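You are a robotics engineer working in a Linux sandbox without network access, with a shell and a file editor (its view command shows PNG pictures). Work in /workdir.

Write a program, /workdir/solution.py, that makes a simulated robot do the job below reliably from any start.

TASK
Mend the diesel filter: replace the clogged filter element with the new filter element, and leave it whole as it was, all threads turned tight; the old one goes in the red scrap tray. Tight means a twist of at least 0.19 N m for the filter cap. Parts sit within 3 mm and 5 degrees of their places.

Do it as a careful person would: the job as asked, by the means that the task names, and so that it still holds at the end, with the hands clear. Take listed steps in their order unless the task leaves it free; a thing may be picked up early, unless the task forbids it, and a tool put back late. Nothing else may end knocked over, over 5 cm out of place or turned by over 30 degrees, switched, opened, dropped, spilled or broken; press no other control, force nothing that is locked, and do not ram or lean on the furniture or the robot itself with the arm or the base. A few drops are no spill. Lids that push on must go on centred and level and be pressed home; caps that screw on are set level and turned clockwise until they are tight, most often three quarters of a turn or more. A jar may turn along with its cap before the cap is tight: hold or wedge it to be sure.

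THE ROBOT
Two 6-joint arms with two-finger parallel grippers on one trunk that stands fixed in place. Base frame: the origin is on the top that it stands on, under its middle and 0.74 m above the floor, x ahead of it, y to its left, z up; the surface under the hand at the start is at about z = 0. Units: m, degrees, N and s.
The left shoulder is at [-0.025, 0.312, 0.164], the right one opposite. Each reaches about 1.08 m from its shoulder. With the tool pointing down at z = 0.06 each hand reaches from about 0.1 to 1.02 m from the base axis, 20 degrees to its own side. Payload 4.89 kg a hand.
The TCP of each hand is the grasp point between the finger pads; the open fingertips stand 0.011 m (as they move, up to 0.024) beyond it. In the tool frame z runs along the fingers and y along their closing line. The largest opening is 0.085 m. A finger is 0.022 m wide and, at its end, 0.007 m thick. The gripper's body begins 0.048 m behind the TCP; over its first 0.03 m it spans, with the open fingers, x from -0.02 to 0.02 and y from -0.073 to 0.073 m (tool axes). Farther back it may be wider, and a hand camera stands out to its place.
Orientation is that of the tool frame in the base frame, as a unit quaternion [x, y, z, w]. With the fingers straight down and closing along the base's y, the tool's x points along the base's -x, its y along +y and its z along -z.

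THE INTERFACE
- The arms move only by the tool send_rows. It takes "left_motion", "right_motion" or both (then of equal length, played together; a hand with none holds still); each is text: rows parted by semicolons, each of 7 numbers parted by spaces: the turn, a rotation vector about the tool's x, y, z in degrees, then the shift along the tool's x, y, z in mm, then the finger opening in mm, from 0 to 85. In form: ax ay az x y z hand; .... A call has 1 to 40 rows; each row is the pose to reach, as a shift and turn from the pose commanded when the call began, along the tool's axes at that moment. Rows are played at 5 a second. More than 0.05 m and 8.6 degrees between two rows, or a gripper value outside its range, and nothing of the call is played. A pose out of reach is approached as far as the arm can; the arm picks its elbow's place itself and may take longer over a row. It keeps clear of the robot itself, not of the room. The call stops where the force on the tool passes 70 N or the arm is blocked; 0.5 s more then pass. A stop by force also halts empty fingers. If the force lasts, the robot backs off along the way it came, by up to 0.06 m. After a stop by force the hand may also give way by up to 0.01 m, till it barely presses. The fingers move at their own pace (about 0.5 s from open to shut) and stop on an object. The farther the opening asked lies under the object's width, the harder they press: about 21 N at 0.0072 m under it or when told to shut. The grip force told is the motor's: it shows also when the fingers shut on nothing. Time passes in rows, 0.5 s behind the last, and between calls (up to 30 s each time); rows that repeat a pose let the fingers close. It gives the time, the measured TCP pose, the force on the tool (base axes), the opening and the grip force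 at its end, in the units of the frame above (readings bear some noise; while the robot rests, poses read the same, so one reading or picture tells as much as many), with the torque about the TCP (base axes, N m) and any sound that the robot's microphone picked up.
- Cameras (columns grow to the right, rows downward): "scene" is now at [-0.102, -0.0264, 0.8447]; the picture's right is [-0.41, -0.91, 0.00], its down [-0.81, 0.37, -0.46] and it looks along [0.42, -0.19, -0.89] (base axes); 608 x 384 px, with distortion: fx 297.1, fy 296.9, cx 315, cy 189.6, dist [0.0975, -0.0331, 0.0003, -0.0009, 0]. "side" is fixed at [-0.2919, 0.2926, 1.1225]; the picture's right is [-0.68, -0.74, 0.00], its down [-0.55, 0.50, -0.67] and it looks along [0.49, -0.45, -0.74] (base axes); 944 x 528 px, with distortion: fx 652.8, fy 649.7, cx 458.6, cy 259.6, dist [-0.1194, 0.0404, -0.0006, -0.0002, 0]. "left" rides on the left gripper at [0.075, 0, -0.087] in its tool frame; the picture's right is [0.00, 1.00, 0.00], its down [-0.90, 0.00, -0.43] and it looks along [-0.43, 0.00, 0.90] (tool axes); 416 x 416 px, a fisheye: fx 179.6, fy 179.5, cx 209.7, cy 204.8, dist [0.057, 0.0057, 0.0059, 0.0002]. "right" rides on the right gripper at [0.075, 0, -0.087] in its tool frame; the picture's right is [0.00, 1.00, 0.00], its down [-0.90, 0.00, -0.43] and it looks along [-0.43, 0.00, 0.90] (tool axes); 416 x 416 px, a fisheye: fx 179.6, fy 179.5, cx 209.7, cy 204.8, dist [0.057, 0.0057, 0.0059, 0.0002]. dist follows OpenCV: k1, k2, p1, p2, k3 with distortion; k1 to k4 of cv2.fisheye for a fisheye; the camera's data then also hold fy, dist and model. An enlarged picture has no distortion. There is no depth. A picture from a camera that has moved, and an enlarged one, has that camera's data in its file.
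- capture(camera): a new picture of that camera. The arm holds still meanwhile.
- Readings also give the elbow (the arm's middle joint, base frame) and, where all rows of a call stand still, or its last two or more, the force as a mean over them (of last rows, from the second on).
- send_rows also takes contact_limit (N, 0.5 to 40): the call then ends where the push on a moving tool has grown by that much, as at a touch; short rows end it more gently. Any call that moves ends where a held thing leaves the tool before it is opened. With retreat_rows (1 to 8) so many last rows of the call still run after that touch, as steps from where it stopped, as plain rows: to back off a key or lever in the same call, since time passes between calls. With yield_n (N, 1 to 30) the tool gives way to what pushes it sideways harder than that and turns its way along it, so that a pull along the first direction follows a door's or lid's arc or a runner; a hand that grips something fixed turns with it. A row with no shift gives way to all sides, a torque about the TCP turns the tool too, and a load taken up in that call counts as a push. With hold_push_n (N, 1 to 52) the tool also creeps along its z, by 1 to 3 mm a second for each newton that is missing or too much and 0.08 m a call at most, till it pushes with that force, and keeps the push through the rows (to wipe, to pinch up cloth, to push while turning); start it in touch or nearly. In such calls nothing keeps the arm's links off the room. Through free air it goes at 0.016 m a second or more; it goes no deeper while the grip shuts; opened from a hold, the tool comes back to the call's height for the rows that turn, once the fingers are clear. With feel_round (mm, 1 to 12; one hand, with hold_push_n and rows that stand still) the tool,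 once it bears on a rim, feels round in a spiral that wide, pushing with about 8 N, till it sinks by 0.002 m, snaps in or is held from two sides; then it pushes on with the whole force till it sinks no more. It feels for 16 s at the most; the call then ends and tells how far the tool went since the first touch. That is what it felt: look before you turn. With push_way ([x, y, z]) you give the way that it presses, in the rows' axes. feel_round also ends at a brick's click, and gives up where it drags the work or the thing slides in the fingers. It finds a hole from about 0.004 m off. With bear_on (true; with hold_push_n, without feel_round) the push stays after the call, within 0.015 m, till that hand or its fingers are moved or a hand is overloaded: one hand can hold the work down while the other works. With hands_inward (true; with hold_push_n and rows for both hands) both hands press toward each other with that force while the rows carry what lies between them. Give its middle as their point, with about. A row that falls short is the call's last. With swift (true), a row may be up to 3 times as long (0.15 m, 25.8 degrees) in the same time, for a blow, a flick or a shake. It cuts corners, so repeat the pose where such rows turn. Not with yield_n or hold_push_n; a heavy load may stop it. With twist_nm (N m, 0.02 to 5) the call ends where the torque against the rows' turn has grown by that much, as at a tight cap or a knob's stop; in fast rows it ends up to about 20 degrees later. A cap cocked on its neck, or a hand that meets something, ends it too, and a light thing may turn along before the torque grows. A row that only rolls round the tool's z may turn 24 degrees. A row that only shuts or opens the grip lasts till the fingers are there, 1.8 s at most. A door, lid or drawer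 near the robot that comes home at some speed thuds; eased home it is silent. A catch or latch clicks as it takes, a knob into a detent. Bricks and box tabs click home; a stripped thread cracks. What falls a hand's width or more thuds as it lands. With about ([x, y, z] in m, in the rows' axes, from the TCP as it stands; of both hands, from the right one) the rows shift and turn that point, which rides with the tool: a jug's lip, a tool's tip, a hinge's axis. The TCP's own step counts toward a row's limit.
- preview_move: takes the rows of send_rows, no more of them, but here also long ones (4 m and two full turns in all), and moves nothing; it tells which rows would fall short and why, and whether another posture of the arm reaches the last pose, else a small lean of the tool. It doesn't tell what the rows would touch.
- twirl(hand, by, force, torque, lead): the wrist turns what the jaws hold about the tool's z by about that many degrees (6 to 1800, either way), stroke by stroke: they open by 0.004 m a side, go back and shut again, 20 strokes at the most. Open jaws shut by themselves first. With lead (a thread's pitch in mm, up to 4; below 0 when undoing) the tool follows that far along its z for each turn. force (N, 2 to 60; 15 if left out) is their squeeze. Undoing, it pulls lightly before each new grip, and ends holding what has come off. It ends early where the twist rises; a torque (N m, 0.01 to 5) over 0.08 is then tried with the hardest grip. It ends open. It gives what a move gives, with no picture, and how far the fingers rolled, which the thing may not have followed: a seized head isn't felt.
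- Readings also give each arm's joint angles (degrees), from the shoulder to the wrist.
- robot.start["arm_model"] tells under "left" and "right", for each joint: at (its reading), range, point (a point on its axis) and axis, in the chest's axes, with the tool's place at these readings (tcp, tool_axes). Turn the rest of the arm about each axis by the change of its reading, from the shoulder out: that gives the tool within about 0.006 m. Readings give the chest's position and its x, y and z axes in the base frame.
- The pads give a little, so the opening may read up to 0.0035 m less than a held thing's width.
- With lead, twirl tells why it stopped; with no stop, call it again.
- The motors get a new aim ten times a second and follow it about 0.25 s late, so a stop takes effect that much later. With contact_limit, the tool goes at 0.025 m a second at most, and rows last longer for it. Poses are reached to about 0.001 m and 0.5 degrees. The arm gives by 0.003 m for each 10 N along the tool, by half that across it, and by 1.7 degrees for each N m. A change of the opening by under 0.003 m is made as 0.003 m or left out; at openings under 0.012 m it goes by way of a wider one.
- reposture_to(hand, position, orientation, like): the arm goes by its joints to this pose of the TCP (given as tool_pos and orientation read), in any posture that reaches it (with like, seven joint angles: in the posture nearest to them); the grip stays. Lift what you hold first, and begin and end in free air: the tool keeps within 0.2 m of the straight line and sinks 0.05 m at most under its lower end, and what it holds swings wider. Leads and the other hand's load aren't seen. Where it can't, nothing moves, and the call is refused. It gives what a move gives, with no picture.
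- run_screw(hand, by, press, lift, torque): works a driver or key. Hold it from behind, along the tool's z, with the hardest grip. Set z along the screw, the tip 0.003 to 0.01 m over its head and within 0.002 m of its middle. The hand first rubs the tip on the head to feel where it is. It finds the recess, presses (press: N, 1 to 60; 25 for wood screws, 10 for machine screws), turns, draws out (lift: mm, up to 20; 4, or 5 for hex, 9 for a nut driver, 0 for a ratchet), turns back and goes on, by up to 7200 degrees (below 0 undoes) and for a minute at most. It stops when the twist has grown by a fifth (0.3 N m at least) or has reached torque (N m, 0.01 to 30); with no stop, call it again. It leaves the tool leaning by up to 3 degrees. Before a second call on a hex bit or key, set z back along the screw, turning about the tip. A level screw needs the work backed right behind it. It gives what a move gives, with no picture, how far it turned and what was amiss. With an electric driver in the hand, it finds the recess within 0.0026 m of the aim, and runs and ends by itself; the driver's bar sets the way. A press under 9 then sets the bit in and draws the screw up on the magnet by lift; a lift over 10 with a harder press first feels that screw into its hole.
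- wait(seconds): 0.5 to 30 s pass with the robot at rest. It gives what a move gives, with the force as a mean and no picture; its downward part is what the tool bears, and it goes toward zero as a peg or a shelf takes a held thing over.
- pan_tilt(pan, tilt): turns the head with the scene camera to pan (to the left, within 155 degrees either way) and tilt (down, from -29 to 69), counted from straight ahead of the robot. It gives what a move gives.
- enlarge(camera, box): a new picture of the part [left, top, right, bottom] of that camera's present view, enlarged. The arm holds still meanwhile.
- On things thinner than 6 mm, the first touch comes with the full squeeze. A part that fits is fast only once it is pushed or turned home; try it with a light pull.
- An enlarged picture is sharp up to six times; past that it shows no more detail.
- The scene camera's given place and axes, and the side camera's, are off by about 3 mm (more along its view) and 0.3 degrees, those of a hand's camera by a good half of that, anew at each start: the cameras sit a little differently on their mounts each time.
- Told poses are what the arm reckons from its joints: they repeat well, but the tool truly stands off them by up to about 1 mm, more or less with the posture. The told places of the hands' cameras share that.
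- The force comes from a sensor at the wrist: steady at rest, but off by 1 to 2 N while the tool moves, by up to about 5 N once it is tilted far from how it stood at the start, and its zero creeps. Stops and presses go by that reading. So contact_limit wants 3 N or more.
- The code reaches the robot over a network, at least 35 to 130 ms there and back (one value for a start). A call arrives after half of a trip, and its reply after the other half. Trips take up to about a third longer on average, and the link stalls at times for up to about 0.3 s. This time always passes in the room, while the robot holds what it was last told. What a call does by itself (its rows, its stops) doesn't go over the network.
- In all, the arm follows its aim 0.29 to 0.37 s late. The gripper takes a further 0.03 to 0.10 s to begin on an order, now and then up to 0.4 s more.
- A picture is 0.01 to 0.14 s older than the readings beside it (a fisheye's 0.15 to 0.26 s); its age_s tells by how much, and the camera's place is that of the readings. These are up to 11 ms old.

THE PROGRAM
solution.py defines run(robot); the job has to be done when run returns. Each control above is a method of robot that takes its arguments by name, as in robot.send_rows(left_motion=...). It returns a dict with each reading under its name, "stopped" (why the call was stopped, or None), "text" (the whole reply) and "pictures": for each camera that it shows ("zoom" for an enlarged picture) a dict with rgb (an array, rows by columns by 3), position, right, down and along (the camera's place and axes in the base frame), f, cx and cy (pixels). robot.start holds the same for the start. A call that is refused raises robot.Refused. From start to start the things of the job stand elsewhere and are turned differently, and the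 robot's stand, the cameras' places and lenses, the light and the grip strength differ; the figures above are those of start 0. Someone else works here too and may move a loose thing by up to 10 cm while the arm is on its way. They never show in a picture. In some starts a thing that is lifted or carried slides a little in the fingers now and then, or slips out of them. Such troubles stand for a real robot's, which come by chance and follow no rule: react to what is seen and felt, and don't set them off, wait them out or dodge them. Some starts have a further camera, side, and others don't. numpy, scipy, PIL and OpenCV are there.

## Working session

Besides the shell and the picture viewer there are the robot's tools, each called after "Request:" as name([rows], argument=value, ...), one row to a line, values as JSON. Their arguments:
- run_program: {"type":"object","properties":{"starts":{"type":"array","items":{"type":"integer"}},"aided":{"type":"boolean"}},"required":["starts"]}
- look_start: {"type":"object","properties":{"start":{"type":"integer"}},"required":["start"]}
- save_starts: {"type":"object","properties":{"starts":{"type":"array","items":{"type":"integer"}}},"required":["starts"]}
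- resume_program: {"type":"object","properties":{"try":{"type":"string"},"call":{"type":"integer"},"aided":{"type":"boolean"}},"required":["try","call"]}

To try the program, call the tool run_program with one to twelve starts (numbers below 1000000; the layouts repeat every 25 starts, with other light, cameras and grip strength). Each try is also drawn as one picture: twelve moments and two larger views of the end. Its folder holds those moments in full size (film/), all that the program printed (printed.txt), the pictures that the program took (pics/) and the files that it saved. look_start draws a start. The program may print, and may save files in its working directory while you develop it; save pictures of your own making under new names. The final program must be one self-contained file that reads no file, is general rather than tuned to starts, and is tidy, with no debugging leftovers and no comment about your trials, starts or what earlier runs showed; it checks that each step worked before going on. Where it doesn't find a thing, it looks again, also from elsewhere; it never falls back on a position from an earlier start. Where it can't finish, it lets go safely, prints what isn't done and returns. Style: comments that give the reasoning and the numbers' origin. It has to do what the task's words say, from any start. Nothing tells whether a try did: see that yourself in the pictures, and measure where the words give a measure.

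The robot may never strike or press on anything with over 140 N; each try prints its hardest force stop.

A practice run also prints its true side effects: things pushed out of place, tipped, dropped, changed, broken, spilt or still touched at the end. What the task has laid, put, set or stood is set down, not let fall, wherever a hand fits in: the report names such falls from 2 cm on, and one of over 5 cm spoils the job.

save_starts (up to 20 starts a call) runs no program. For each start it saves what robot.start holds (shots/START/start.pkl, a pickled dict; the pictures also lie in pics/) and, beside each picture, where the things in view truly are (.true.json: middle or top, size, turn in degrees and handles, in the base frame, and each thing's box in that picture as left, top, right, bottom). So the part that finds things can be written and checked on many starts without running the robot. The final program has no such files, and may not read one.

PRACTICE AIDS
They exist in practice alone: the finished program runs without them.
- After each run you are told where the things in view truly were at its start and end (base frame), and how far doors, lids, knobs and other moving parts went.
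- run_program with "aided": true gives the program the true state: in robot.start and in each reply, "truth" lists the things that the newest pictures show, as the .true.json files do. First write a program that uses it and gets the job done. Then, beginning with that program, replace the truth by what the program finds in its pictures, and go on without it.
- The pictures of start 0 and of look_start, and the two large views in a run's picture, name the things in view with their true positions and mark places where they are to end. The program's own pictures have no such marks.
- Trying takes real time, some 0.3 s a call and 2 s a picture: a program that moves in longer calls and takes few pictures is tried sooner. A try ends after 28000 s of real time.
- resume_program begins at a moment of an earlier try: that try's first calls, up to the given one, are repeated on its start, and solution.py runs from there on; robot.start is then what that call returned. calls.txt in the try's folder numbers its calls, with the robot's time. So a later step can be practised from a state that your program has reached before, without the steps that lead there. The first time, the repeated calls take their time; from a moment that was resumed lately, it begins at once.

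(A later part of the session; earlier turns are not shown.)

```bash
cd /workdir && ls && wc -l src/*.py && cat src/a_geometry.py src/b_things.py
```

```text
__pycache__
dev
pics
runs
shots
solution.py
src
start0
view
  137 src/a_geometry.py
  142 src/b_things.py
  211 src/c_vision.py
  133 src/d_hand.py
  379 src/e_bench.py
  212 src/f_job.py
 1214 total
import itertools
from collections import namedtuple
from contextlib import suppress
from dataclasses import dataclass, replace
from functools import cached_property, partial

import cv2
import numpy as np
from scipy.spatial.transform import Rotation
from scipy.stats import qmc

# ---------------------------------------------------------------------------------------------
# Geometry. Lengths in m, angles in degrees, in the base frame unless said otherwise.
# ---------------------------------------------------------------------------------------------

X, Y, Z = np.eye(3)


def unit(v):
    return v / np.maximum(np.linalg.norm(v, axis=-1, keepdims=True), 1e-12)


def turn(axis, degrees):
    return Rotation.from_rotvec(np.multiply.outer(degrees, axis), degrees=True).as_matrix()


def bearing(v):
    return np.degrees(np.arctan2(v[1], v[0]))


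def wrap(degrees):
    return (degrees + 180) % 360 - 180


def at(point, z):
    return np.array([point[0], point[1], z])


def apart(a, b):
    """Distance as seen from above."""
    return np.hypot(a[0] - b[0], a[1] - b[1])


class Pose(namedtuple("Pose", "p R")):
    """A frame's origin and axes; with a leading dimension on both, a stack of frames."""

    def __matmul__(self, inner):
        return Pose(self.p + self.R @ inner.p, self.R @ inner.R)

    def inverse(self):
        return Pose(-self.p @ self.R, self.R.T)

    def outward(self, points):
        return points @ np.swapaxes(self.R, -1, -2) + self.p[..., None, :]

    def inward(self, points):
        return (points - self.p[..., None, :]) @ self.R

    def shifted(self, by):
        return Pose(self.p + by, self.R)

    def pick(self, index):
        return Pose(self.p[index], self.R[index])

    def tilt(self):
        return np.degrees(np.arccos(np.clip(self.R[2, 2], -1, 1)))


def upright(point, yaw=0.0):
    return Pose(np.array(point, float), turn(Z, yaw))


BENCH, BLACK, YELLOW, RED, PAPER, OTHER = range(6)


class Solid(namedtuple("Solid", "round low high colour")):
    """A box, or the cylinder along z that fits in it."""

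    def shifted(self, by):
        return self._replace(low=self.low + by, high=self.high + by)

    def entry(self, origin, rays):
        """How far along each ray the solid begins; infinite where the ray misses it."""
        half = (self.high - self.low) / 2
        origin = origin - self.low - half
        near, far = 0.0, np.inf
        for k in [2] if self.round else [0, 1, 2]:
            slope = np.where(rays[..., k] == 0, 1e-9, rays[..., k])
            middle, span = -origin[..., k] / slope, half[k] / np.abs(slope)
            near, far = np.maximum(near, middle - span), np.minimum(far, middle + span)
        if self.round:
            ox, oy, rx, ry = origin[..., 0], origin[..., 1], rays[..., 0], rays[..., 1]
            square = rx * rx + ry * ry + 1e-12
            middle = -(ox * rx + oy * ry) / square
            span = middle ** 2 - (ox * ox + oy * oy - half[0] ** 2) / square
            span = np.sqrt(np.maximum(span, 0))
            near, far = np.maximum(near, middle - span), np.minimum(far, middle + span)
        return np.where(near < far, near, np.inf)

    def distance(self, points):
        """Distance from the surface, negative inside."""
        half = (self.high - self.low) / 2
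        off = np.abs(points - self.low - half)
        if self.round:
            off, half = np.stack([np.hypot(off[..., 0], off[..., 1]), off[..., 2]], -1), half[1:]
        out = off - half
        return np.linalg.norm(np.maximum(out, 0), axis=-1) + np.minimum(out.max(-1), 0)


def drum(radius, z0, z1, colour):
    return Solid(True, np.array([-radius, -radius, z0]), np.array([radius, radius, z1]), colour)


def block(xs, ys, zs, colour):
    return Solid(False, *np.sort([xs, ys, zs]).T, colour)


def cast(solids, origin, rays):
    """Depth and colour of what each ray meets first."""
    depth = np.full(rays.shape[:-1], np.inf)
    colour = np.full(rays.shape[:-1], BENCH)
    for solid in solids:
        entry = solid.entry(origin, rays)
        colour[entry < depth] = solid.colour
        depth = np.minimum(depth, entry)
    return depth, colour


class Rim(namedtuple("Rim", "radius height corners", defaults=[0])):
    """A sharp edge round the z axis: a circle, or a regular polygon with so many corners."""

    def points(self, angles):
        radius = np.full(len(angles), self.radius)
        if self.corners:
            half = np.pi / self.corners
            radius *= np.cos(half) / np.cos(np.radians(angles) % (2 * half) - half)
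        return turn(Z, angles) @ X * radius[:, None] + Z * self.height


# ---------------------------------------------------------------------------------------------
# The things, each in a frame at the middle of its foot. Their sizes are measured in enlarged
# pictures; the two gripped diameters are also what the fingers read.
# ---------------------------------------------------------------------------------------------

RIM_Z = 0.085                           # the housing's mouth, where the loose cap rests
STANDPIPE_Z = 0.101                     # tip of the pipe that the element slides over
CAP_SEAT_Z = 0.077                      # foot of the cap when screwed home
ELEMENT_SEAT_Z = 0.030                  # foot of an element in the housing
PITCH = 0.0025                          # the cap's thread: 8 mm in a good three turns
TRAY_FLOOR_Z = 0.004
TRAY_INSIDE = np.array([0.07, 0.055])   # half sizes


@dataclass(eq=False)
class Thing:
    name: str
    solids: list
    found_at: float = 1.0     # colour fit that shadows and look-alikes stay under
    yaws: range = ()          # the turns from which a search for it starts
    tilts: tuple = (0,)       # of its z axis, for each way in which it can rest
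    pose: Pose = None         # where it was last seen

    def __post_init__(self):
        low, high = np.min([s.low for s in self.solids], 0), np.max([s.high for s in self.solids], 0)
        self.middle, self.size = (low + high) / 2, high - low
        self.radius = np.linalg.norm(np.sort(self.size)[1:]) / 2

    def centre(self, pose=None):
        pose = pose or self.pose
        return pose.p + pose.R @ self.middle

    def rests(self, tilt):
        return [Pose(np.zeros(3), turn(Z, yaw) @ turn(Y, tilt)) for yaw in self.yaws]

    def cast(self, pose, origin, rays):
        return cast(self.solids, pose.inward(origin[None]), rays @ pose.R)

    def distance(self, points):
        local = self.pose.inward(points)
        return np.min([solid.distance(local) for solid in self.solids], 0)


@dataclass(eq=False)
class Part(Thing):
    """A round thing that the hand carries."""
    rims: list = ()
    sharp_at: float = 1.0     # edge fit that other round things stay under
    grip_width: float = 0.0
    grip_height: float = 0.0  # of the TCP over its foot
    housing_z: tuple = ()     # lowest and highest place of its foot on the housing
    reversible: bool = False  # both ends are alike

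    @cached_property
    def hull(self):
        return np.concatenate([Rim(solid.high[0], end[2]).points(np.arange(0, 360, 20))
                               for solid in self.solids for end in (solid.low, solid.high)])

    def place(self, pose=None):
        """The point under its centre that is level with its lowest point."""
        pose = pose or self.pose
        return at(self.centre(pose), pose.outward(self.hull)[:, 2].min())

    def rests(self, tilt):
        poses = [pose.shifted(-self.place(pose)) for pose in super().rests(tilt)]
        return poses if tilt % 180 else poses[:1]

    def spin(self, pose):
        """The turn about its axis that a fit has to cover, if one can be seen."""
        return [pose.R[:, 2] * np.pi / rim.corners for rim in self.rims if rim.corners]


def make_element(name, pleats, found_at):
    """The fingers don't fit into the housing beside it and reach 21 mm beyond the TCP, so it is
    held 4 mm under its top: that leaves 5 mm over the housing's mouth when it is seated."""
    r, h, disc, bore = 0.025, 0.085, 0.003, 0.009
    solids = [drum(r, 0, disc, BLACK), drum(r, disc, h - disc, pleats), drum(r, h - disc, h, BLACK)]
    rims = [Rim(r, 0.001), Rim(r, h - disc), Rim(r - 0.0003, h), Rim(bore, h)]   # the discs are bevelled
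    return Part(name, solids, found_at, range(0, 180, 30), tilts=(0, 90),
                rims=rims, sharp_at=0.71, grip_width=2 * r, grip_height=h - 0.004,
                housing_z=(ELEMENT_SEAT_Z, ELEMENT_SEAT_Z), reversible=True)


def make_cap():
    """It is held by its round dome, which suits any angle, with the fingertips over the flange.
    Fallen, it rests on flange and dome, on dome and nut, or on the nut alone."""
    flange, dome, nut = Rim(0.0366, 0.008), Rim(0.031, 0.045), Rim(0.0176, 0.067, corners=6)
    solids = [drum(flange.radius, flange.height, 0.012, BLACK), drum(dome.radius, 0, dome.height, BLACK),
              drum(nut.radius, dome.height, nut.height, BLACK)]
    mouth, seal = Rim(0.0275, 0), [Rim(0.0312, 0.005), Rim(0.0312, 0.0078)]
    return Part("filter cap", solids, 0.62, range(0, 360, 60), tilts=(0, 102, 125, 180),
                rims=[flange, dome, nut, mouth, *seal], sharp_at=0.65, grip_width=2 * dome.radius,
                grip_height=0.038, housing_z=(CAP_SEAT_Z, RIM_Z))


def make_housing():
    plate = block((-0.055, 0.055), (-0.065, 0.065), (0, 0.008), BLACK)
    pipes = block((-0.005, 0.005), (-0.073, 0.073), (0.023, 0.033), OTHER)
    bowl, standpipe = drum(0.038, 0.008, RIM_Z, OTHER), drum(0.007, RIM_Z, STANDPIPE_Z, OTHER)
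    return Thing("filter housing", [plate, pipes, bowl, standpipe], 0.68, range(0, 180, 45))


def make_tray():
    (x, y), wall, height = TRAY_INSIDE, 0.004, 0.025
    solids = [block((-x, x), (-y, y), (0, TRAY_FLOOR_Z), RED)]
    for side in (-1, 1):
        solids.append(block((side * x, side * (x + wall)), (-y, y), (0, height), RED))
        solids.append(block((-x, x), (side * y, side * (y + wall)), (0, height), RED))
    return Thing("scrap tray", solids, 0.5, range(0, 180, 45))


def make_leaflet():
    """An A3 card that leans back by 28 degrees; only an obstacle."""
    card = block((0, 0.004), (-0.21, 0.21), (0, 0.297), PAPER)
    return Thing("leaflet", [card], 0.38, range(-45, 46, 15), tilts=(28,))


def make_clutter():
    """Room to keep out of: cans and bottles stand at the bench's far corners, more lies behind it."""
    corners = [block((0.55, 1), ys, (0, 0.23), OTHER) for ys in ((0.33, 1), (-0.53, -1))]
    return Thing("clutter", [*corners, block((0.77, 1), (-1, 1), (0, 0.27), OTHER)], pose=upright([0, 0, 0]))


def make_trunk(arm_bases):
    """The robot's own parts near the work: the camera mast with its foot, and the arms' bases."""
    mast = [drum(0.048, 0, 0.08, OTHER), block((-0.1, 0.063), (-0.03, 0.03), (0.08, 0.11), OTHER),
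            block((-0.15, 0.02), (-0.025, 0.025), (0.11, 0.8), OTHER)]
    bases = [drum(0.08, 0, 0.24, OTHER).shifted(at(base, 0)) for base in arm_bases]
    return Thing("robot", mast + bases, pose=upright([0, 0, 0]))


def make_gripper(pose, width):
    """What the gripper hides from its own camera, in the tool frame."""
    solids = [block((-0.02, 0.02), (-0.075, 0.075), (-0.13, -0.052), OTHER)]
    tip = 0.024 - 0.012 * (width / 0.085) ** 3   # the fingers reach farther as they shut
    for side in (-1, 1):
        inner = side * (width / 2 - 0.001)
        solids.append(block((-0.012, 0.012), (inner, inner + side * 0.015), (tip - 0.045, tip), OTHER))
        solids.append(block((-0.02, 0.02), (inner, side * 0.075), (-0.05, tip - 0.038), OTHER))
    return Thing("gripper", solids, pose=pose)
```

```bash
cd /workdir && cat src/c_vision.py
```

```text
# ---------------------------------------------------------------------------------------------
# Seeing. A guess at a thing's pose is judged by drawing it into the picture: by colours in the
# wide picture, which finds it, and by edges in an enlarged one, which measures it.
# ---------------------------------------------------------------------------------------------

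FISHEYE_FIELD = 1.1                       # rad from its axis; beyond is the black border
BENCH_TOP = (0.0, -0.6), (0.66, 0.42)     # corners of what is grey-green top wherever the robot stands
WHOLE_TOP = (-0.03, -0.6), (0.74, 0.53)   # and of all that a part can roll to

Found = namedtuple("Found", "score pose")


def ramp(value, zero, one):
    return np.clip((value - zero) / (one - zero), 0, 1)


def best_of(found):
    return max(found, key=lambda one: one.score)


def sample(image, pixels):
    """The image's values at a table of pixels; zero outside it."""
    parts = np.array_split(pixels.astype(np.float32), 1 + len(pixels) // 30000)   # OpenCV's limit
    return np.concatenate([cv2.remap(image, part, None, cv2.INTER_LINEAR) for part in parts])


def on_bench(points):
    low, high = BENCH_TOP
    return np.all((points[..., :2] >= low) & (points[..., :2] <= high), -1)


def bench_grid(step, corners=BENCH_TOP):
    xs, ys = (np.arange(low, high, step) for low, high in zip(*corners))
    return np.array(list(itertools.product(xs, ys, [0.0])))


class View:
    """One picture with its camera; things are the others that may show in it."""

    def __init__(self, picture, shift, things):
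        self.picture, self.things = picture, things
        self.origin = np.array(picture["position"]) + shift
        self.axes = np.stack([picture[axis] for axis in ("right", "down", "along")], 1)
        self.rgb = picture["rgb"].astype(np.float32)

    def pixels(self, rays):
        """Column and row for directions from the camera; far outside for those out of its field."""
        camera = self.picture
        local = rays @ self.axes
        off = np.hypot(local[..., :1], local[..., 1:2]) + 1e-12
        angle = np.arctan2(off, local[..., 2:])
        if camera.get("model") == "fisheye":
            radius = angle * np.polyval([*camera["dist"][::-1], 1], angle ** 2)
        else:
            radius = np.tan(angle)
        radius = np.where(angle < FISHEYE_FIELD, radius, 10)
        focal = camera["f"], camera.get("fy", camera["f"])
        return local[..., :2] * (radius / off) * focal + (camera["cx"], camera["cy"])

    def backdrop(self, rays, without=None):
        """Depth and colour that the known things give along the rays."""
        depth, colour = cast([], self.origin, rays)
        directions = unit(rays)
        for thing in self.things:
            if thing.pose is None or thing is without:
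                continue
            way = thing.centre() - self.origin
            near = (directions @ way) ** 2 > way @ way - 1.5 * thing.radius ** 2
            its_depth, its_colour = thing.cast(thing.pose, self.origin, rays[near])
            colour[near] = np.where(its_depth < depth[near], its_colour, colour[near])
            depth[near] = np.minimum(depth[near], its_depth)
        return depth, colour

    @cached_property
    def colours(self):
        """How well each pixel fits each colour, from 0 to 1.

        Exposure and colour cast vary, so all is told against the bench in the same picture. In
        logarithms, the bench keeps its red/green within 0.03, black and white things have 0.09
        more of it even where they glare, the tray 1.6; new pleats have 1.0 more of green/blue.
        """
        logs = np.log(cv2.GaussianBlur(self.rgb, (0, 0), 0.7) + 8)
        rays = bench_grid(0.02)[None] - self.origin
        seen = sample(logs, self.pixels(rays))
        logs = logs - np.median(seen[seen.any(-1) & (self.backdrop(rays)[1] == BENCH)], 0)
        light, redder, yellower = logs.mean(2), logs[..., 0] - logs[..., 1], logs[..., 1] - logs[..., 2]
        red, yellow = ramp(redder, 0.4, 0.8), ramp(yellower, 0.3, 0.6)
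        plain = (1 - red) * (1 - yellow)
        burnt_out = ramp(self.rgb[..., 1], 235, 248)
        bench = plain * ramp(redder, 0.065, 0.035) * ramp(light, -0.85, -0.55) * (1 - burnt_out)
        black = (plain - bench) * ramp(light, 0.3, -0.3)
        paper = (plain - bench) * ramp(light, -1.5, 0) * ramp(yellower, 0.12, 0.06)
        return np.dstack([bench, black, yellow * (1 - red), red * (1 - yellow), paper, np.ones_like(paper)])


def colour_fit(views, thing, count, poses):
    """From 0 to 1 for each pose: all the thing's colours show, and they end at its outline.

    A fan of count rays covers the thing and a margin round it. Its parts are multiplied, so
    neither a large dark patch nor a picture printed on the white leaflet passes for it.
    """
    k = np.arange(count) + 0.5
    fan = 1.2 * thing.radius * np.sqrt(k / count) * np.exp(2.39996j * k)   # golden angle: even spread
    own = sorted({solid.colour for solid in thing.solids} - {OTHER})
    fits, counts = np.zeros((2, len(own) + 1, len(poses.p)))
    for view in views:
        way = thing.centre(poses) - view.origin
        across = unit(np.cross(way, view.axes[:, 1]))
        rays = (way[:, None] + across[:, None] * fan.real[:, None]
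                + unit(np.cross(way, across))[:, None] * fan.imag[:, None])
        depth, colour = thing.cast(poses, view.origin, rays)
        back_depth, back_colour = view.backdrop(rays, thing)
        shows = depth < back_depth
        seen = sample(view.colours, view.pixels(rays))
        fit = np.take_along_axis(seen, np.where(shows, colour, back_colour)[..., None], -1)[..., 0]
        # Only the bench and the tray are backgrounds against which a colour proves anything.
        telling = np.isin(back_colour, (BENCH, RED)) & (seen[..., OTHER] > 0.99)
        parts = np.array([shows & (colour == c) for c in own] + [~shows]) & telling
        fits += (parts * fit).sum(-1)
        counts += parts.sum(-1)
    few = 0.01 * count   # a part that hardly shows counts neither for nor against
    in_view = ramp(np.minimum(counts[:-1].sum(0), counts[-1]), 0, 0.15 * count)
    return ((fits + few) / (counts + few)).prod(0) * in_view


def freedoms(shifts, turns=()):
    """Ways in which a pose may vary, one a row: a shift, then a rotation vector in rad."""
    return np.array([[*shift, 0, 0, 0] for shift in shifts] + [[0, 0, 0, *vector] for vector in turns])


def varied(thing, pose, moves):
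    """A stack of poses, one for each move; turns are about the thing's centre."""
    R = Rotation.from_rotvec(moves[:, 3:]).as_matrix() @ pose.R
    return Pose(thing.centre(pose) + moves[:, :3] - R @ thing.middle, R)


def climb(score, thing, pose, free, halvings):
    """Pattern search from a pose, with steps that are halved so often. Gives (score, pose)."""
    moves = np.array(list(itertools.product((0, -1, 1), repeat=len(free)))) @ free
    for size in 0.5 ** np.arange(halvings + 1):
        for _ in range(10):
            poses = varied(thing, pose, moves * size)
            scores = score(poses)
            pose = poses.pick(np.argmax(scores))
            if np.argmax(scores) == 0:
                break
    return Found(scores.max(), pose)


def search(views, thing, rests, spots):
    """The best fit of a thing that rests in one of these ways near one of these spots."""
    poses = Pose(np.concatenate([spots + rest.p for rest in rests]),
                 np.repeat([rest.R for rest in rests], len(spots), 0))
    for count, keep in ((30, 600), (200, 4)):   # a sparse fan weeds out the bare bench quickly
        poses = poses.pick(np.argsort(-colour_fit(views, thing, count, poses))[:keep])
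    free = freedoms([X * thing.radius, Y * thing.radius], [Z] if len(rests) > 1 else []) / 8
    score = partial(colour_fit, views, thing, 900)
    return best_of(climb(score, thing, poses.pick(k), free, 3) for k in range(len(poses.p)))


class Rims:
    """The stretches of a thing's rims that the camera sees near a pose, and the picture's edges."""

    def __init__(self, view, thing, pose, blur):
        self.view, self.thing = view, thing
        angles = np.arange(blur, 360, 2 * blur)
        points, beside = (np.concatenate([rim.points(angles + ahead) for rim in thing.rims]) for ahead in (0, 0.1))
        rays = pose.outward(points) - view.origin
        # The points lie at depth 1 along their rays; whatever comes earlier hides them.
        shows = np.minimum(thing.cast(pose, view.origin, rays)[0], view.backdrop(rays, thing)[0]) > 0.995
        self.points, self.beside = points[shows], beside[shows]
        smooth, level = (cv2.GaussianBlur(view.rgb + 30, (0, 0), sigma) for sigma in (blur, 4 * blur))
        self.slopes = [slope * blur / level for slope in np.gradient(smooth, axis=(1, 0))]

    def drawn(self, poses):
        """Pixels of the points, and the rims' normals there."""
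        pixels, beside = (self.view.pixels(poses.outward(points) - self.view.origin)
                          for points in (self.points, self.beside))
        return pixels, unit(beside - pixels)[..., ::-1] * (1, -1)

    def score(self, poses):
        """From 0 to 1. It levels off above a step of about 8 % in brightness, so that many edges
        in the right direction count for more than a few strong ones."""
        pixels, normals = self.drawn(poses)
        across, down = (sample(slope, pixels) for slope in self.slopes)
        along_normal = np.linalg.norm(across * normals[..., :1] + down * normals[..., 1:], axis=-1)
        return (along_normal / (np.sqrt((across ** 2 + down ** 2).sum(-1)) + 0.03)).mean(-1)

    def settle(self, pose, free, step):
        """Climbs with the freedoms remixed so that each moves the rims by about step pixels:
        a shift along the line of sight hardly shows, and would stall the search."""
        pixels, normals = self.drawn(pose)
        moved = ((self.drawn(varied(self.thing, pose, free / 100))[0] - pixels) * normals).sum(-1) * 100
        squares, mixes = np.linalg.eigh(moved @ moved.T / len(pixels))
        return climb(self.score, self.thing, pose, step * (mixes / np.sqrt(squares + 4)).T @ free, 2)


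def edge_fit(view, part, guess, shifts, turns=()):
    """Lays a part's rims on the picture's edges, within plus or minus these shifts and turns."""
    pose, free = guess, freedoms(shifts, [*turns, *part.spin(guess)])
    poses = varied(part, pose, (2 * qmc.Halton(len(free), scramble=False).random(5000) - 1) @ free)
    for blur, step in ((3.5, 3.0), (1.4, 0.8)):   # pixels: first wide and rough, then fine
        rims = Rims(view, part, pose, blur)
        if len(rims.points) < 15:
            return Found(0.0, pose)
        found = [rims.settle(poses.pick(k), free, step) for k in np.argsort(-rims.score(poses))[:6]]
        poses, pose = Pose(*map(np.array, zip(*(one.pose for one in found)))), best_of(found).pose
    strayed = np.linalg.norm(part.centre(pose) - part.centre(guess)) > 1.5 * np.linalg.norm(shifts)
    return Found(0.0, guess) if strayed else best_of(found)
```

```bash
cd /workdir && cat src/d_hand.py src/e_bench.py
```

```text
# ---------------------------------------------------------------------------------------------
# Moving. The fingers always close along a level line, so a stance of five numbers tells a tool
# pose: x, y, z, the yaw (0: camera toward the robot; not wrapped, as the last joint has stops)
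# and the lean about the closing line (above 0: the camera on the upper side).
# ---------------------------------------------------------------------------------------------

OPEN = 0.085
ROW_SHIFT, ROW_TURN = 0.035, 7.5   # a row may have 0.05 m and 8.6 degrees
ROLL = 150                         # used of the last joint's 175 degrees either way
ARM_REACH = 0.808                  # upper arm and forearm, 0.817 m, just short of straight
WRIST_RADII = (0.05, 0.05, 0.05)

# Balls (x, y, z, radius in the tool frame) that cover the open fingers, the body and the camera.
HAND_BALLS = np.array(
    [(0, side * y, z, radius) for side in (-1, 1)
     for y, z, radius in ((0.044, 0.003, 0.012), (0.048, -0.02, 0.014), (0.053, -0.05, 0.022))]
    + [(0, 0, z, 0.047) for z in (-0.1, -0.14, -0.18)] + [(0.08, 0, -0.103, 0.028), (-0.045, 0, -0.12, 0.028)])


class Unfinished(Exception):
    """The job cannot go on."""


class NoRoom(Unfinished):
    """The hand cannot get to a place."""


class Mishap(Exception):
    """A move went wrong in a way that a new look and a new try can mend."""


def stance(point, yaw, lean=0.0):
    return np.array([*point, yaw, lean], float)


def tool_pose(stances):
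    return Pose(stances[..., :3], turn(Z, stances[..., 3]) @ turn(Y, 180 + stances[..., 4]))


def raised(stances, z):
    """The same stances, at that height at least."""
    return np.maximum(stances, [-np.inf, -np.inf, z, -np.inf, -np.inf])


def lowered(stances, by):
    return stances - [0, 0, by, 0, 0]


def steps(corners, shift):
    """Stances along straight lines through the corners, the first one left out."""
    lines = []
    for start, end in zip(corners, corners[1:]):
        way = end - start
        count = int(np.ceil(max(np.linalg.norm(way[:3]) / shift, np.linalg.norm(way[3:]) / ROW_TURN)))
        lines.append(np.linspace(start, end, count + 1)[1:])
    return np.concatenate(lines + [corners[-1][None]])


class Hand:
    def __init__(self, robot, side):
        self.robot, self.side, self.reading = robot, side, robot.start
        self.opening = OPEN
        model = robot.start["arm_model"][side]
        self.base = np.add(robot.start["chest position"], model["point"][0])
        self.sense = model["axis"][0][2]   # the two arms count their joints opposite ways

    def read(self, name):
        return np.array(self.reading[f"{self.side}_{name}"])

    @property
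    def pose(self):
        return Pose(self.read("tool_pos"), Rotation.from_quat(self.read("orientation")).as_matrix())

    @property
    def stance(self):
        (p, R), joints = self.pose, self.read("joint angles")
        about = self.sense * (joints[0] - joints[-1])
        return stance(p, about + wrap(bearing(R[:, 1]) - 90 - about), np.degrees(np.arcsin(R[2, 0])))

    def wrist(self, stances):
        """The places of the three wrist joints, and the bearing of the arm's upright plane.

        From the arm model: the first lies 0.242 m behind the TCP and 0.134 m beside that plane,
        the second 0.1 m farther, square to the tool, the third across in the plane itself.
        """
        along = tool_pose(stances).R[..., 2]
        first = stances[..., :3] - 0.242 * along
        x, y, _ = np.moveaxis(first - self.base, -1, 0)
        plane = np.degrees(np.arctan2(y, x) + np.arcsin(np.minimum(0.134 / np.hypot(x, y), 1)))
        across = turn(Z, plane) @ Y
        second = first + 0.1 * unit(np.cross(across, along))
        return np.stack([first, second, second + 0.134 * across], -2), plane

    def middle_yaw(self, point):
        """The yaw at which the last joint is in the middle of its range."""
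        return self.wrist(stance(point, 0))[1]

    def reaches(self, stances):
        joints, plane = self.wrist(stances)
        stretch = np.linalg.norm(joints[..., 2, :] - self.base, axis=-1)
        return (stretch > 0.2) & (stretch < ARM_REACH) & (np.abs(stances[..., 3] - plane) < ROLL + 15)

    def send(self, moves, **stops):
        """Plays rows of a turn (degrees) and a shift (m). True if the call was stopped."""
        rows = [[*move[:3], *np.multiply(move[3:], 1000), self.opening * 1000] for move in moves]
        text = "; ".join(" ".join(f"{number:.3f}" for number in row) for row in rows)
        self.reading = self.robot.send_rows(**{f"{self.side}_motion": text}, **stops)
        return self.reading["stopped"] is not None

    def go(self, *corners, shift=ROW_SHIFT, **stops):
        """Goes straight through the stances. True if it was stopped on the way."""
        path = steps([self.stance, *corners], shift)
        for part in np.array_split(path, -(-len(path) // 23)):   # 23 rows stay under half a turn
            here, there = self.pose, tool_pose(part)
            turns = Rotation.from_matrix(here.R.T @ there.R).as_rotvec(degrees=True)
            if self.send(np.hstack([turns, here.inward(there.p)]), **stops):
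                return True
        return False

    def feel(self, goal, newtons, **how):
        """Goes slowly (0.02 m/s) toward a stance. True if it touched something."""
        return self.go(goal, shift=0.004, contact_limit=newtons, **how)

    def grip(self, opening):
        self.opening = min(opening, OPEN)
        self.send(np.zeros((3, 6)))

    def screw(self, degrees, per_row, pitch=PITCH, **stops):
        """Rolls about the tool's axis, clockwise from above, and follows the cap's thread."""
        angles = np.linspace(0, degrees, max(int(np.ceil(abs(degrees) / per_row)), 1) + 1)[1:]
        return self.send([[0, 0, angle, 0, 0, pitch * angle / 360] for angle in angles], **stops)


# ---------------------------------------------------------------------------------------------
# Finding, taking and putting things with the left hand and its camera.
# ---------------------------------------------------------------------------------------------

TRIES = 6
HIGH_Z = 0.38      # TCP well over the leaflet (0.265 m), the tallest thing about
SLIDE = 0.028      # the fingers cover no more of a part, so it cannot slide farther and stay held
CARRY_Z = 0.115 + SLIDE   # foot of a carried part: over the top of a seated element
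ROOM = 0.02        # wanted between the hand and other things
STRAIGHT = 10      # leaning more than this, a fingertip would meet the housing's mouth
LEANS = (-45, -30, -8, 0, 8, 30, 45, 60)   # any farther, and camera or wrist come too near the bench

# From any two neighbours among these the camera sees most of the bench, and from different sides.
STATIONS = [stance((0.36, 0.05, HIGH_Z), 0), stance((0.25, -0.22, 0.36), 0), stance((0.42, -0.15, 0.36), -90),
            stance((0.2, 0.0, 0.33), -150), stance((0.42, 0.15, 0.36), 45)]


def resting_searches(part):
    """Edge searches for all ways in which a part can rest, as its outline hardly tells them apart;
    the last is for one that is propped up on something."""
    flat = [(rest.shifted(part.place()), [0.012 * X, 0.012 * Y], [0.5 * Z] if tilt % 180 else [])
            for tilt in part.tilts for rest in part.rests(tilt)]
    return [*flat, (part.pose.shifted(0.008 * Z), 0.012 * np.eye(3), 0.35 * part.pose.R.T[:2])]


def between_pads(tool, pose):
    """A gripped part's pose in the tool frame: the flat pads centre its axis between them."""
    p, R = tool.inverse() @ pose
    squaring = Rotation.align_vectors(R[:, 2] * (1, 0, 1), R[:, 2])[0]
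    return Pose(p * (1, 0, 1), squaring.as_matrix() @ R)


def upright_lean(in_hand):
    """The lean of the tool at which a part that is held in this way is upright."""
    x, _, z = in_hand.R[:, 2]
    return np.degrees(np.arctan2(x, -z))


def setting(part, in_hand):
    """The lean at which to set a part down, and its tilt then. From 20 degrees either part tips
    onto its foot; if the hand cannot turn it so far, it is laid down for a better grip."""
    upright_at = upright_lean(in_hand)
    wanted = wrap(upright_at + np.outer(part.tilts, (-1, 1)).ravel())
    leans = np.clip(wanted, min(LEANS), max(LEANS))
    lean = leans[np.argmin(np.maximum(np.abs(leans - wanted), 20))]
    return lean, abs(wrap(lean - upright_at))


class Worker:
    def __init__(self, robot):
        self.robot, self.hand, self.other_hand = robot, Hand(robot, "left"), Hand(robot, "right")
        self.housing, self.cap, self.tray, self.leaflet = make_housing(), make_cap(), make_tray(), make_leaflet()
        self.old = make_element("clogged element", BLACK, found_at=0.62)
        self.new = make_element("new element", YELLOW, found_at=0.38)
        self.things = [self.housing, self.cap, self.old, self.new, self.tray, self.leaflet, make_clutter(),
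                       make_trunk([self.hand.base, self.other_hand.base])]
        self.first_view, self.first_pose = View(robot.start["pictures"]["left"], 0, []), self.hand.pose
        self.camera_shift = np.zeros(3)   # true less told place of the camera, in the tool frame
        self.stations = itertools.cycle(STATIONS)
        self.overview = []                # the latest pictures from the stations
        self.barred = []                  # stances that the arm turned out not to reach
        self.held = self.in_hand = None   # the part in the fingers, and its pose in the tool frame

    # ----- looking

    def view(self, picture):
        gripper = make_gripper(self.hand.pose, self.hand.read("gripper_width"))
        return View(picture, self.hand.pose.R @ self.camera_shift, [*self.things, gripper])

    def look(self):
        return self.view(self.robot.capture(camera="left")["pictures"]["left"])

    def look_closely(self, point, radius=0.062):
        ray = (self.first_pose @ self.hand.pose.inverse()).outward(point[None])[0] - self.first_view.origin
        middle = self.first_view.pixels(ray)
        half = radius * self.first_view.picture["f"] / np.linalg.norm(ray)
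        box = [int(edge) for edge in (*(middle - half), *(middle + half))]
        return self.view(self.robot.enlarge(camera="left", box=box)["pictures"]["zoom"])

    def in_tray(self, points):
        return np.all(np.abs(self.tray.pose.inward(points)[..., :2]) < TRAY_INSIDE, -1)

    def in_housing(self, part):
        return apart(part.pose.p, self.housing.pose.p) < 0.02

    def find(self, views, thing, within=np.inf):
        """Looks for a thing in wide pictures, within that distance of where it was."""
        rolls = isinstance(thing, Part)
        spots = bench_grid(thing.radius / 4, WHOLE_TOP if rolls else BENCH_TOP)
        if thing.pose:
            spots = spots[apart(spots.T, thing.centre()) < within]
        if rolls and self.tray.pose:
            spots[self.in_tray(spots), 2] = TRAY_FLOOR_Z
        found = best_of(search(views, thing, thing.rests(tilt), spots) for tilt in thing.tilts)
        if found.score >= thing.found_at:
            thing.pose = found.pose
        return found.score >= thing.found_at

    def survey(self, *things):
        """Looks over the whole bench, from one station after another, till the things are found."""
        missing, self.overview = things, []
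        for _ in range(len(STATIONS) + 1):
            self.travel(next(self.stations))
            self.overview = [*self.overview[-1:], self.look()]
            if len(self.overview) == 2:
                missing = [thing for thing in missing if not self.find(self.overview, thing)]
                if missing in ([], [self.leaflet]):
                    return
        raise Unfinished("not found: " + ", ".join(thing.name for thing in missing))

    def measure(self, part, searches):
        """Measures a part's pose in an enlarged picture; False if it isn't there. Each search is a
        guess with its ranges, the likeliest first, so a later one has to fit clearly better."""
        view, best = self.look_closely(part.centre(searches[0][0])), Found(0.0, None)
        for ranges in searches:
            found = edge_fit(view, part, *ranges)
            if found.score > max(best.score + 0.03, part.sharp_at):
                best = found
            if best.score > part.sharp_at + 0.1:   # beyond doubt
                break
        part.pose = best.pose or part.pose
        return best.pose is not None

    def hover(self, point, yaws):
        """Brings the open hand 0.05 m over a point, from where the camera sees what is under it."""
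        stances = np.array([stance(point + 0.05 * Z, yaw, lean) for yaw in yaws for lean in LEANS])
        self.travel(stances[np.argmax(self.merits(stances))])

    def locate(self, part):
        """Goes over a part and measures where it is now, wherever it has been moved or has fallen."""
        if apart(part.centre(), self.housing.pose.p) < 0.05:
            guess = upright(at(self.housing.pose.p, np.mean(part.housing_z)))
            top = at(guess.p, part.housing_z[1] + part.size[2])
            for turned in (0, 60):
                self.hover(top, self.yaws(top, turned))
                if self.measure(part, [(guess, np.diag([0.004, 0.004, 0.008]))]):
                    return
            if not self.find([self.look()], part, within=0.2):
                self.survey(part)
        for attempt in range(2 * TRIES):
            top, seen = at(part.centre(), part.size[2]), False
            with suppress(NoRoom):
                self.hover(top, self.yaws(top, turned=60 if attempt > 3 else 0))
                seen = self.find([self.look()], part, within=0.15)
            if not seen:
                self.survey(part)
            elif apart(part.centre(), top) < 0.02 and self.measure(part, resting_searches(part)):
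                # A fallen part has stopped rolling when two measurements agree.
                if part.pose.tilt() < 45 or apart(part.centre(), top) < 0.003:
                    return
        raise Unfinished(f"the {part.name} could not be located")

    def check_hold(self):
        """Sees how the part sits in the fingers now: it can slide down between the pads and swing
        about their closing line. True if it sits well enough to be fitted to the housing."""
        part, tool = self.held, self.hand.pose
        x, y = np.cross(tool.R[:, 1], Z), tool.R[:, 1]
        # Mostly it has hardly swung, and a narrow search is surer to find that than a wide one.
        guess = part.pose.shifted(-SLIDE / 3 * Z)
        if not self.measure(part, [(guess, [0.01 * swing * x, 0.001 * y, 0.6 * SLIDE * Z], [0.3 * swing * y])
                                   for swing in (0.15, 1)]):
            return False
        self.in_hand = between_pads(tool, part.pose)
        part.pose = tool @ self.in_hand
        slide = self.in_hand.inverse().p[2] - part.grip_height
        return slide < SLIDE / 2 and abs(upright_lean(self.in_hand)) < STRAIGHT

    # ----- getting about

    def room_at(self, points, ignore=None):
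        """The distance from the nearest known thing."""
        others = [thing for thing in self.things if thing.pose and thing not in (self.held, ignore)]
        return np.min([thing.distance(points) for thing in others], 0)

    def clearances(self, stances, taking=None):
        """How far each ball of the hand and the wrist stays from the bench and the known things.
        For taking a part, two more lie where the fingertips close, so that they pinch nothing else."""
        tips = [(0, side * (taking.grip_width / 2 + 0.006), 0.012, 0.008) for side in (-1, 1) if taking]
        balls = np.array([*HAND_BALLS, *tips])
        centres = np.concatenate([tool_pose(stances).outward(balls[:, :3]), self.hand.wrist(stances)[0]], -2)
        return np.minimum(self.room_at(centres, ignore=taking), centres[..., 2]) - [*balls[:, 3], *WRIST_RADII]

    def yaws(self, point, turned=0):
        """The yaws that the hand can have there; for a new view, turned by so much at least."""
        yaws = self.hand.middle_yaw(point) + np.arange(-ROLL, ROLL + 1, 10)
        return yaws[np.abs(wrap(yaws - self.hand.stance[3])) >= turned]

    def merits(self, stances, taking=None):
        """Room counts most, up to 1.5 ROOM; then an upright tool; then a short turn."""
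        room = np.min([self.clearances(lowered(stances, -up), taking) for up in (0, 0.03, 0.06)], 0)
        lack = np.linalg.norm(np.maximum(1.5 * ROOM - room, 0), axis=-1)
        effort = 7e-4 * np.abs(stances[:, 4]) + 2e-5 * np.abs(stances[:, 3] - self.hand.stance[3])
        possible = self.hand.reaches(stances) & (room.min(-1) > 0)
        for barred in self.barred:
            possible &= np.any(np.abs(stances - barred) > (0.02, 0.02, 0.15, 35, 20), -1)
        if not possible.any():
            raise NoRoom(f"the hand cannot get to {stances[0, :3].round(2)}")
        return np.where(possible, -lack - effort, -np.inf)

    def travel(self, goal):
        """Goes to a stance by the first route that has room: straight, arched, or up, across
        and down; if need be it turns the hand out over the middle of the bench."""
        start = self.hand.stance
        middle = (start + goal) / 2
        routes = [[goal]]
        for z in [*max(start[2], goal[2]) + np.array([0, 0.04, 0.08, 0.14, 0.25]), min(start[2], goal[2]) + 0.02]:
            up, down = raised(start, z), raised(goal, z)
            turning = [stance((0.25, middle[1], z), *end[3:]) for end in (start, goal)]
            routes += [[raised(middle, z), goal], [up, down, goal], [up, *turning, down, goal]]
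        rooms = []
        for route in routes:
            path = steps([start, *route], 0.01)
            room = self.clearances(path).min(-1)
            if self.held:
                load = tool_pose(path).outward(self.in_hand.outward(self.held.hull))
                room = np.minimum(room, self.room_at(load).min(-1))
            wanted = min(ROOM, room[0] - 0.003, room[-1] - 0.003)
            rooms.append(min(room.min() - wanted, 0) if self.hand.reaches(path).all() else -np.inf)
            if rooms[-1] == 0:
                break
        if max(rooms) < -ROOM:
            raise NoRoom(f"no free way to {goal[:3].round(2)}")
        stopped = self.hand.go(*routes[np.argmax(rooms)])
        self.check_grip()
        if stopped or np.any(np.abs(self.hand.stance - goal) > (0.005, 0.005, 0.005, 3, 3)):
            self.barred.append(goal)
            raise Mishap(f"the arm did not arrive ({self.hand.reading['stopped'] or 'it fell short'})")

    def rise(self, z):
        """Straight up to that height, or as near as the arm reaches."""
        path = steps([self.hand.stance, raised(self.hand.stance, z)], 0.005)
        self.hand.go(path[max(self.hand.reaches(path).sum() - 1, 0)], shift=0.015)
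        self.check_grip()

    # ----- taking and putting

    def grip(self, part):
        """Asks for 15 mm less than the part's width: the full squeeze, and a loss shows plainly."""
        self.hand.grip(part.grip_width - 0.015)
        self.held, self.in_hand = part, between_pads(self.hand.pose, part.pose)
        self.check_grip()

    def check_grip(self):
        part = self.held
        if part:
            part.pose = self.hand.pose @ self.in_hand
            if not part.grip_width - 0.006 < self.hand.read("gripper_width") < part.size[0] + 0.004:
                self.held = None
                ground = part.housing_z[0] if self.in_housing(part) else 0
                part.pose = part.pose.shifted((ground - part.place()[2]) * Z)   # where to look first
                raise Mishap(f"the {part.name} is not in the fingers")

    def release(self):
        self.held = None
        self.hand.grip(OPEN)

    def grasps(self, part):
        """Pairs of a stance that takes the part and the part's pose as that stance takes it."""
        pose = part.pose
        if pose.tilt() < 45:
            point = pose.p + part.grip_height * pose.R[:, 2]
            leans = [0] if self.in_housing(part) else LEANS
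            return [(stance(point, yaw, lean), pose) for yaw in self.yaws(point) for lean in leans]
        # A fallen part is taken across its axis. The TCP is a little toward its top end, which then
        # clears the gripper's body, and a little short of the axis, so the fingertips clear the bench.
        grasps = []
        for way in [pose, pose @ Pose(2 * part.middle, turn(Y, 180))] if part.reversible else [pose]:
            axis = way.R[:, 2]
            yaws = self.yaws(pose.p) if way.tilt() > 170 else bearing(axis) + np.arange(-360, 361, 180)
            for yaw, lean in itertools.product(yaws, LEANS):
                grasp = stance(part.centre() + 0.007 * axis, yaw, lean)
                grasp[:3] -= 0.006 * tool_pose(grasp).R[:, 2]
                grasps.append((grasp, way))
        return grasps

    def reach_for(self, part):
        """Lowers the open fingers round a part that has just been located, and grips it. A grip
        counts less if the part cannot be fitted with it, and less again if it cannot be stood up."""
        stances, poses = zip(*self.grasps(part))
        holds = [between_pads(tool_pose(grasp), pose) for grasp, pose in zip(stances, poses)]
        costs = [ROOM * (abs(upright_lean(hold)) > STRAIGHT) + 1e-3 * setting(part, hold)[1] for hold in holds]
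        try:
            best = np.argmax(self.merits(np.array(stances), taking=part) - costs)
        except NoRoom:
            if self.in_housing(part):
                raise
            self.draw_clear(part)
            raise Mishap(f"there was no room for the fingers beside the {part.name}") from None
        part.pose = poses[best]
        self.travel(raised(stances[best], part.centre()[2] + part.radius + 0.015))
        if self.hand.feel(stances[best], 6):
            self.barred.append(stances[best])
            raise Mishap(f"the fingers touched something on their way round the {part.name}")
        self.grip(part)

    def draw_clear(self, part):
        """Draws a part 0.04 m away from what it has rolled against. One open finger goes down just
        behind its top; the other one keeps it from rolling on."""
        ways = turn(Z, np.arange(0, 360, 15)) @ X
        way = ways[np.argmax(self.room_at(part.centre() + 0.05 * ways, ignore=part))]
        over = part.centre() + (OPEN - part.grip_width + 0.005) / 2 * way + 0.025 * Z
        self.hover(over, bearing(way) + np.arange(-270, 271, 180))
        self.hand.feel(lowered(self.hand.stance, 0.05), 4)
        self.hand.feel(self.hand.stance + stance(0.04 * way, 0), 6)

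    def lift(self):
        """Lifts the held part clear of everything. True if it sits well."""
        self.rise(self.hand.pose.p[2] + CARRY_Z - self.held.place()[2])
        return self.check_hold()

    def holding_at(self, place, yaw):
        """The stance that has the held part at that place, as it is to be set down."""
        goal = stance((0, 0, 0), yaw, setting(self.held, self.in_hand)[0])
        goal[:3] = place - self.held.place(tool_pose(goal) @ self.in_hand)
        return goal

    def carry_over(self, places, z):
        """Brings the held part's foot to the height z over the first of the places that suits the
        hand. Gives that place and the hand's yaw."""
        options = [(place, yaw, rank) for rank, place in enumerate(places) for yaw in self.yaws(place)]
        if not options:
            raise Unfinished(f"there is no free place for the {self.held.name}")
        down = np.array([self.holding_at(place, yaw) for place, yaw, _ in options])
        over = np.array([self.holding_at(at(place, z), yaw) for place, yaw, _ in options])
        best = np.argmax(self.merits(down) + self.hand.reaches(over) - [1e-4 * rank for *_, rank in options])
        self.travel(over[best])
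        return options[best][:2]

    def put(self, places, over_z, fitting=False):
        """Sets the held part down by feel, from the height over_z. False, and still holding it,
        if it did not get down."""
        part = self.held
        place, yaw = self.carry_over(places, over_z)
        if not self.check_hold() and fitting:
            return False
        self.travel(self.holding_at(at(place, over_z - 0.015), yaw))
        goal, give = self.holding_at(place, yaw), {}
        down_z = place[2] + (0.004 if fitting else 0.012)   # all that could be in the way is higher
        for _ in range(TRIES):
            # It aims 5 mm deeper, as the arm gives by 2 mm before the touch is felt.
            touched = self.hand.feel(lowered(goal, 0.005), 5, **give)
            self.check_grip()
            if part.place()[2] > down_z:
                self.check_hold()
            if touched and part.place()[2] < down_z:
                self.release()
                self.rise(place[2] + part.size[2] + 0.05)
                return True
            if touched and not fitting:
                break
            # An element has under 1 mm of play on the standpipe; where it rubs, the hand gives way.
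            goal = lowered(self.hand.stance, max(part.place()[2] - place[2], 0))
            give = {"yield_n": 2} if fitting else {}
        self.lift()
        return False

    def free_places(self):
        """Places on bare bench in easy reach, the best first: with so much room that a thing which
        is moved by 0.1 m still stands clear, far from the bench's front and back edges, and near."""
        spots = bench_grid(0.03)
        around = spots[:, None] + np.concatenate([Rim(r, 0).points(np.arange(0, 360, 45)) for r in (0.025, 0.06)])
        bare = np.max([sample(view.colours, view.pixels(around - view.origin))[..., BENCH]
                       for view in self.overview], 0).min(-1) > 0.5
        reach = apart(spots.T, self.hand.base)
        spots = spots[bare & on_bench(around).all(-1) & (reach > 0.38) & (reach < 0.76)]
        room = np.min([self.room_at(spots + z * Z) for z in (0.02, 0.1)], 0)
        off_middle = np.abs(spots[:, 0] - np.clip(spots[:, 0], 0.3, 0.45))
        merits = np.minimum(room, 0.14) - 0.5 * off_middle - 0.1 * apart(spots.T, self.held.pose.p)
        return spots[np.argsort(-merits)[:3]]

    def set_aside(self):
        """The slow way down begins above the tallest loose part, in case one has been moved there."""
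        if not self.put(self.free_places(), over_z=0.115):
            self.survey(*[thing for thing in (self.tray, self.new, self.cap)
                          if thing is not self.held and not self.in_housing(thing)])
            if not self.put(self.free_places(), over_z=0.115):
                raise Unfinished(f"the {self.held.name} could not be set down")
```

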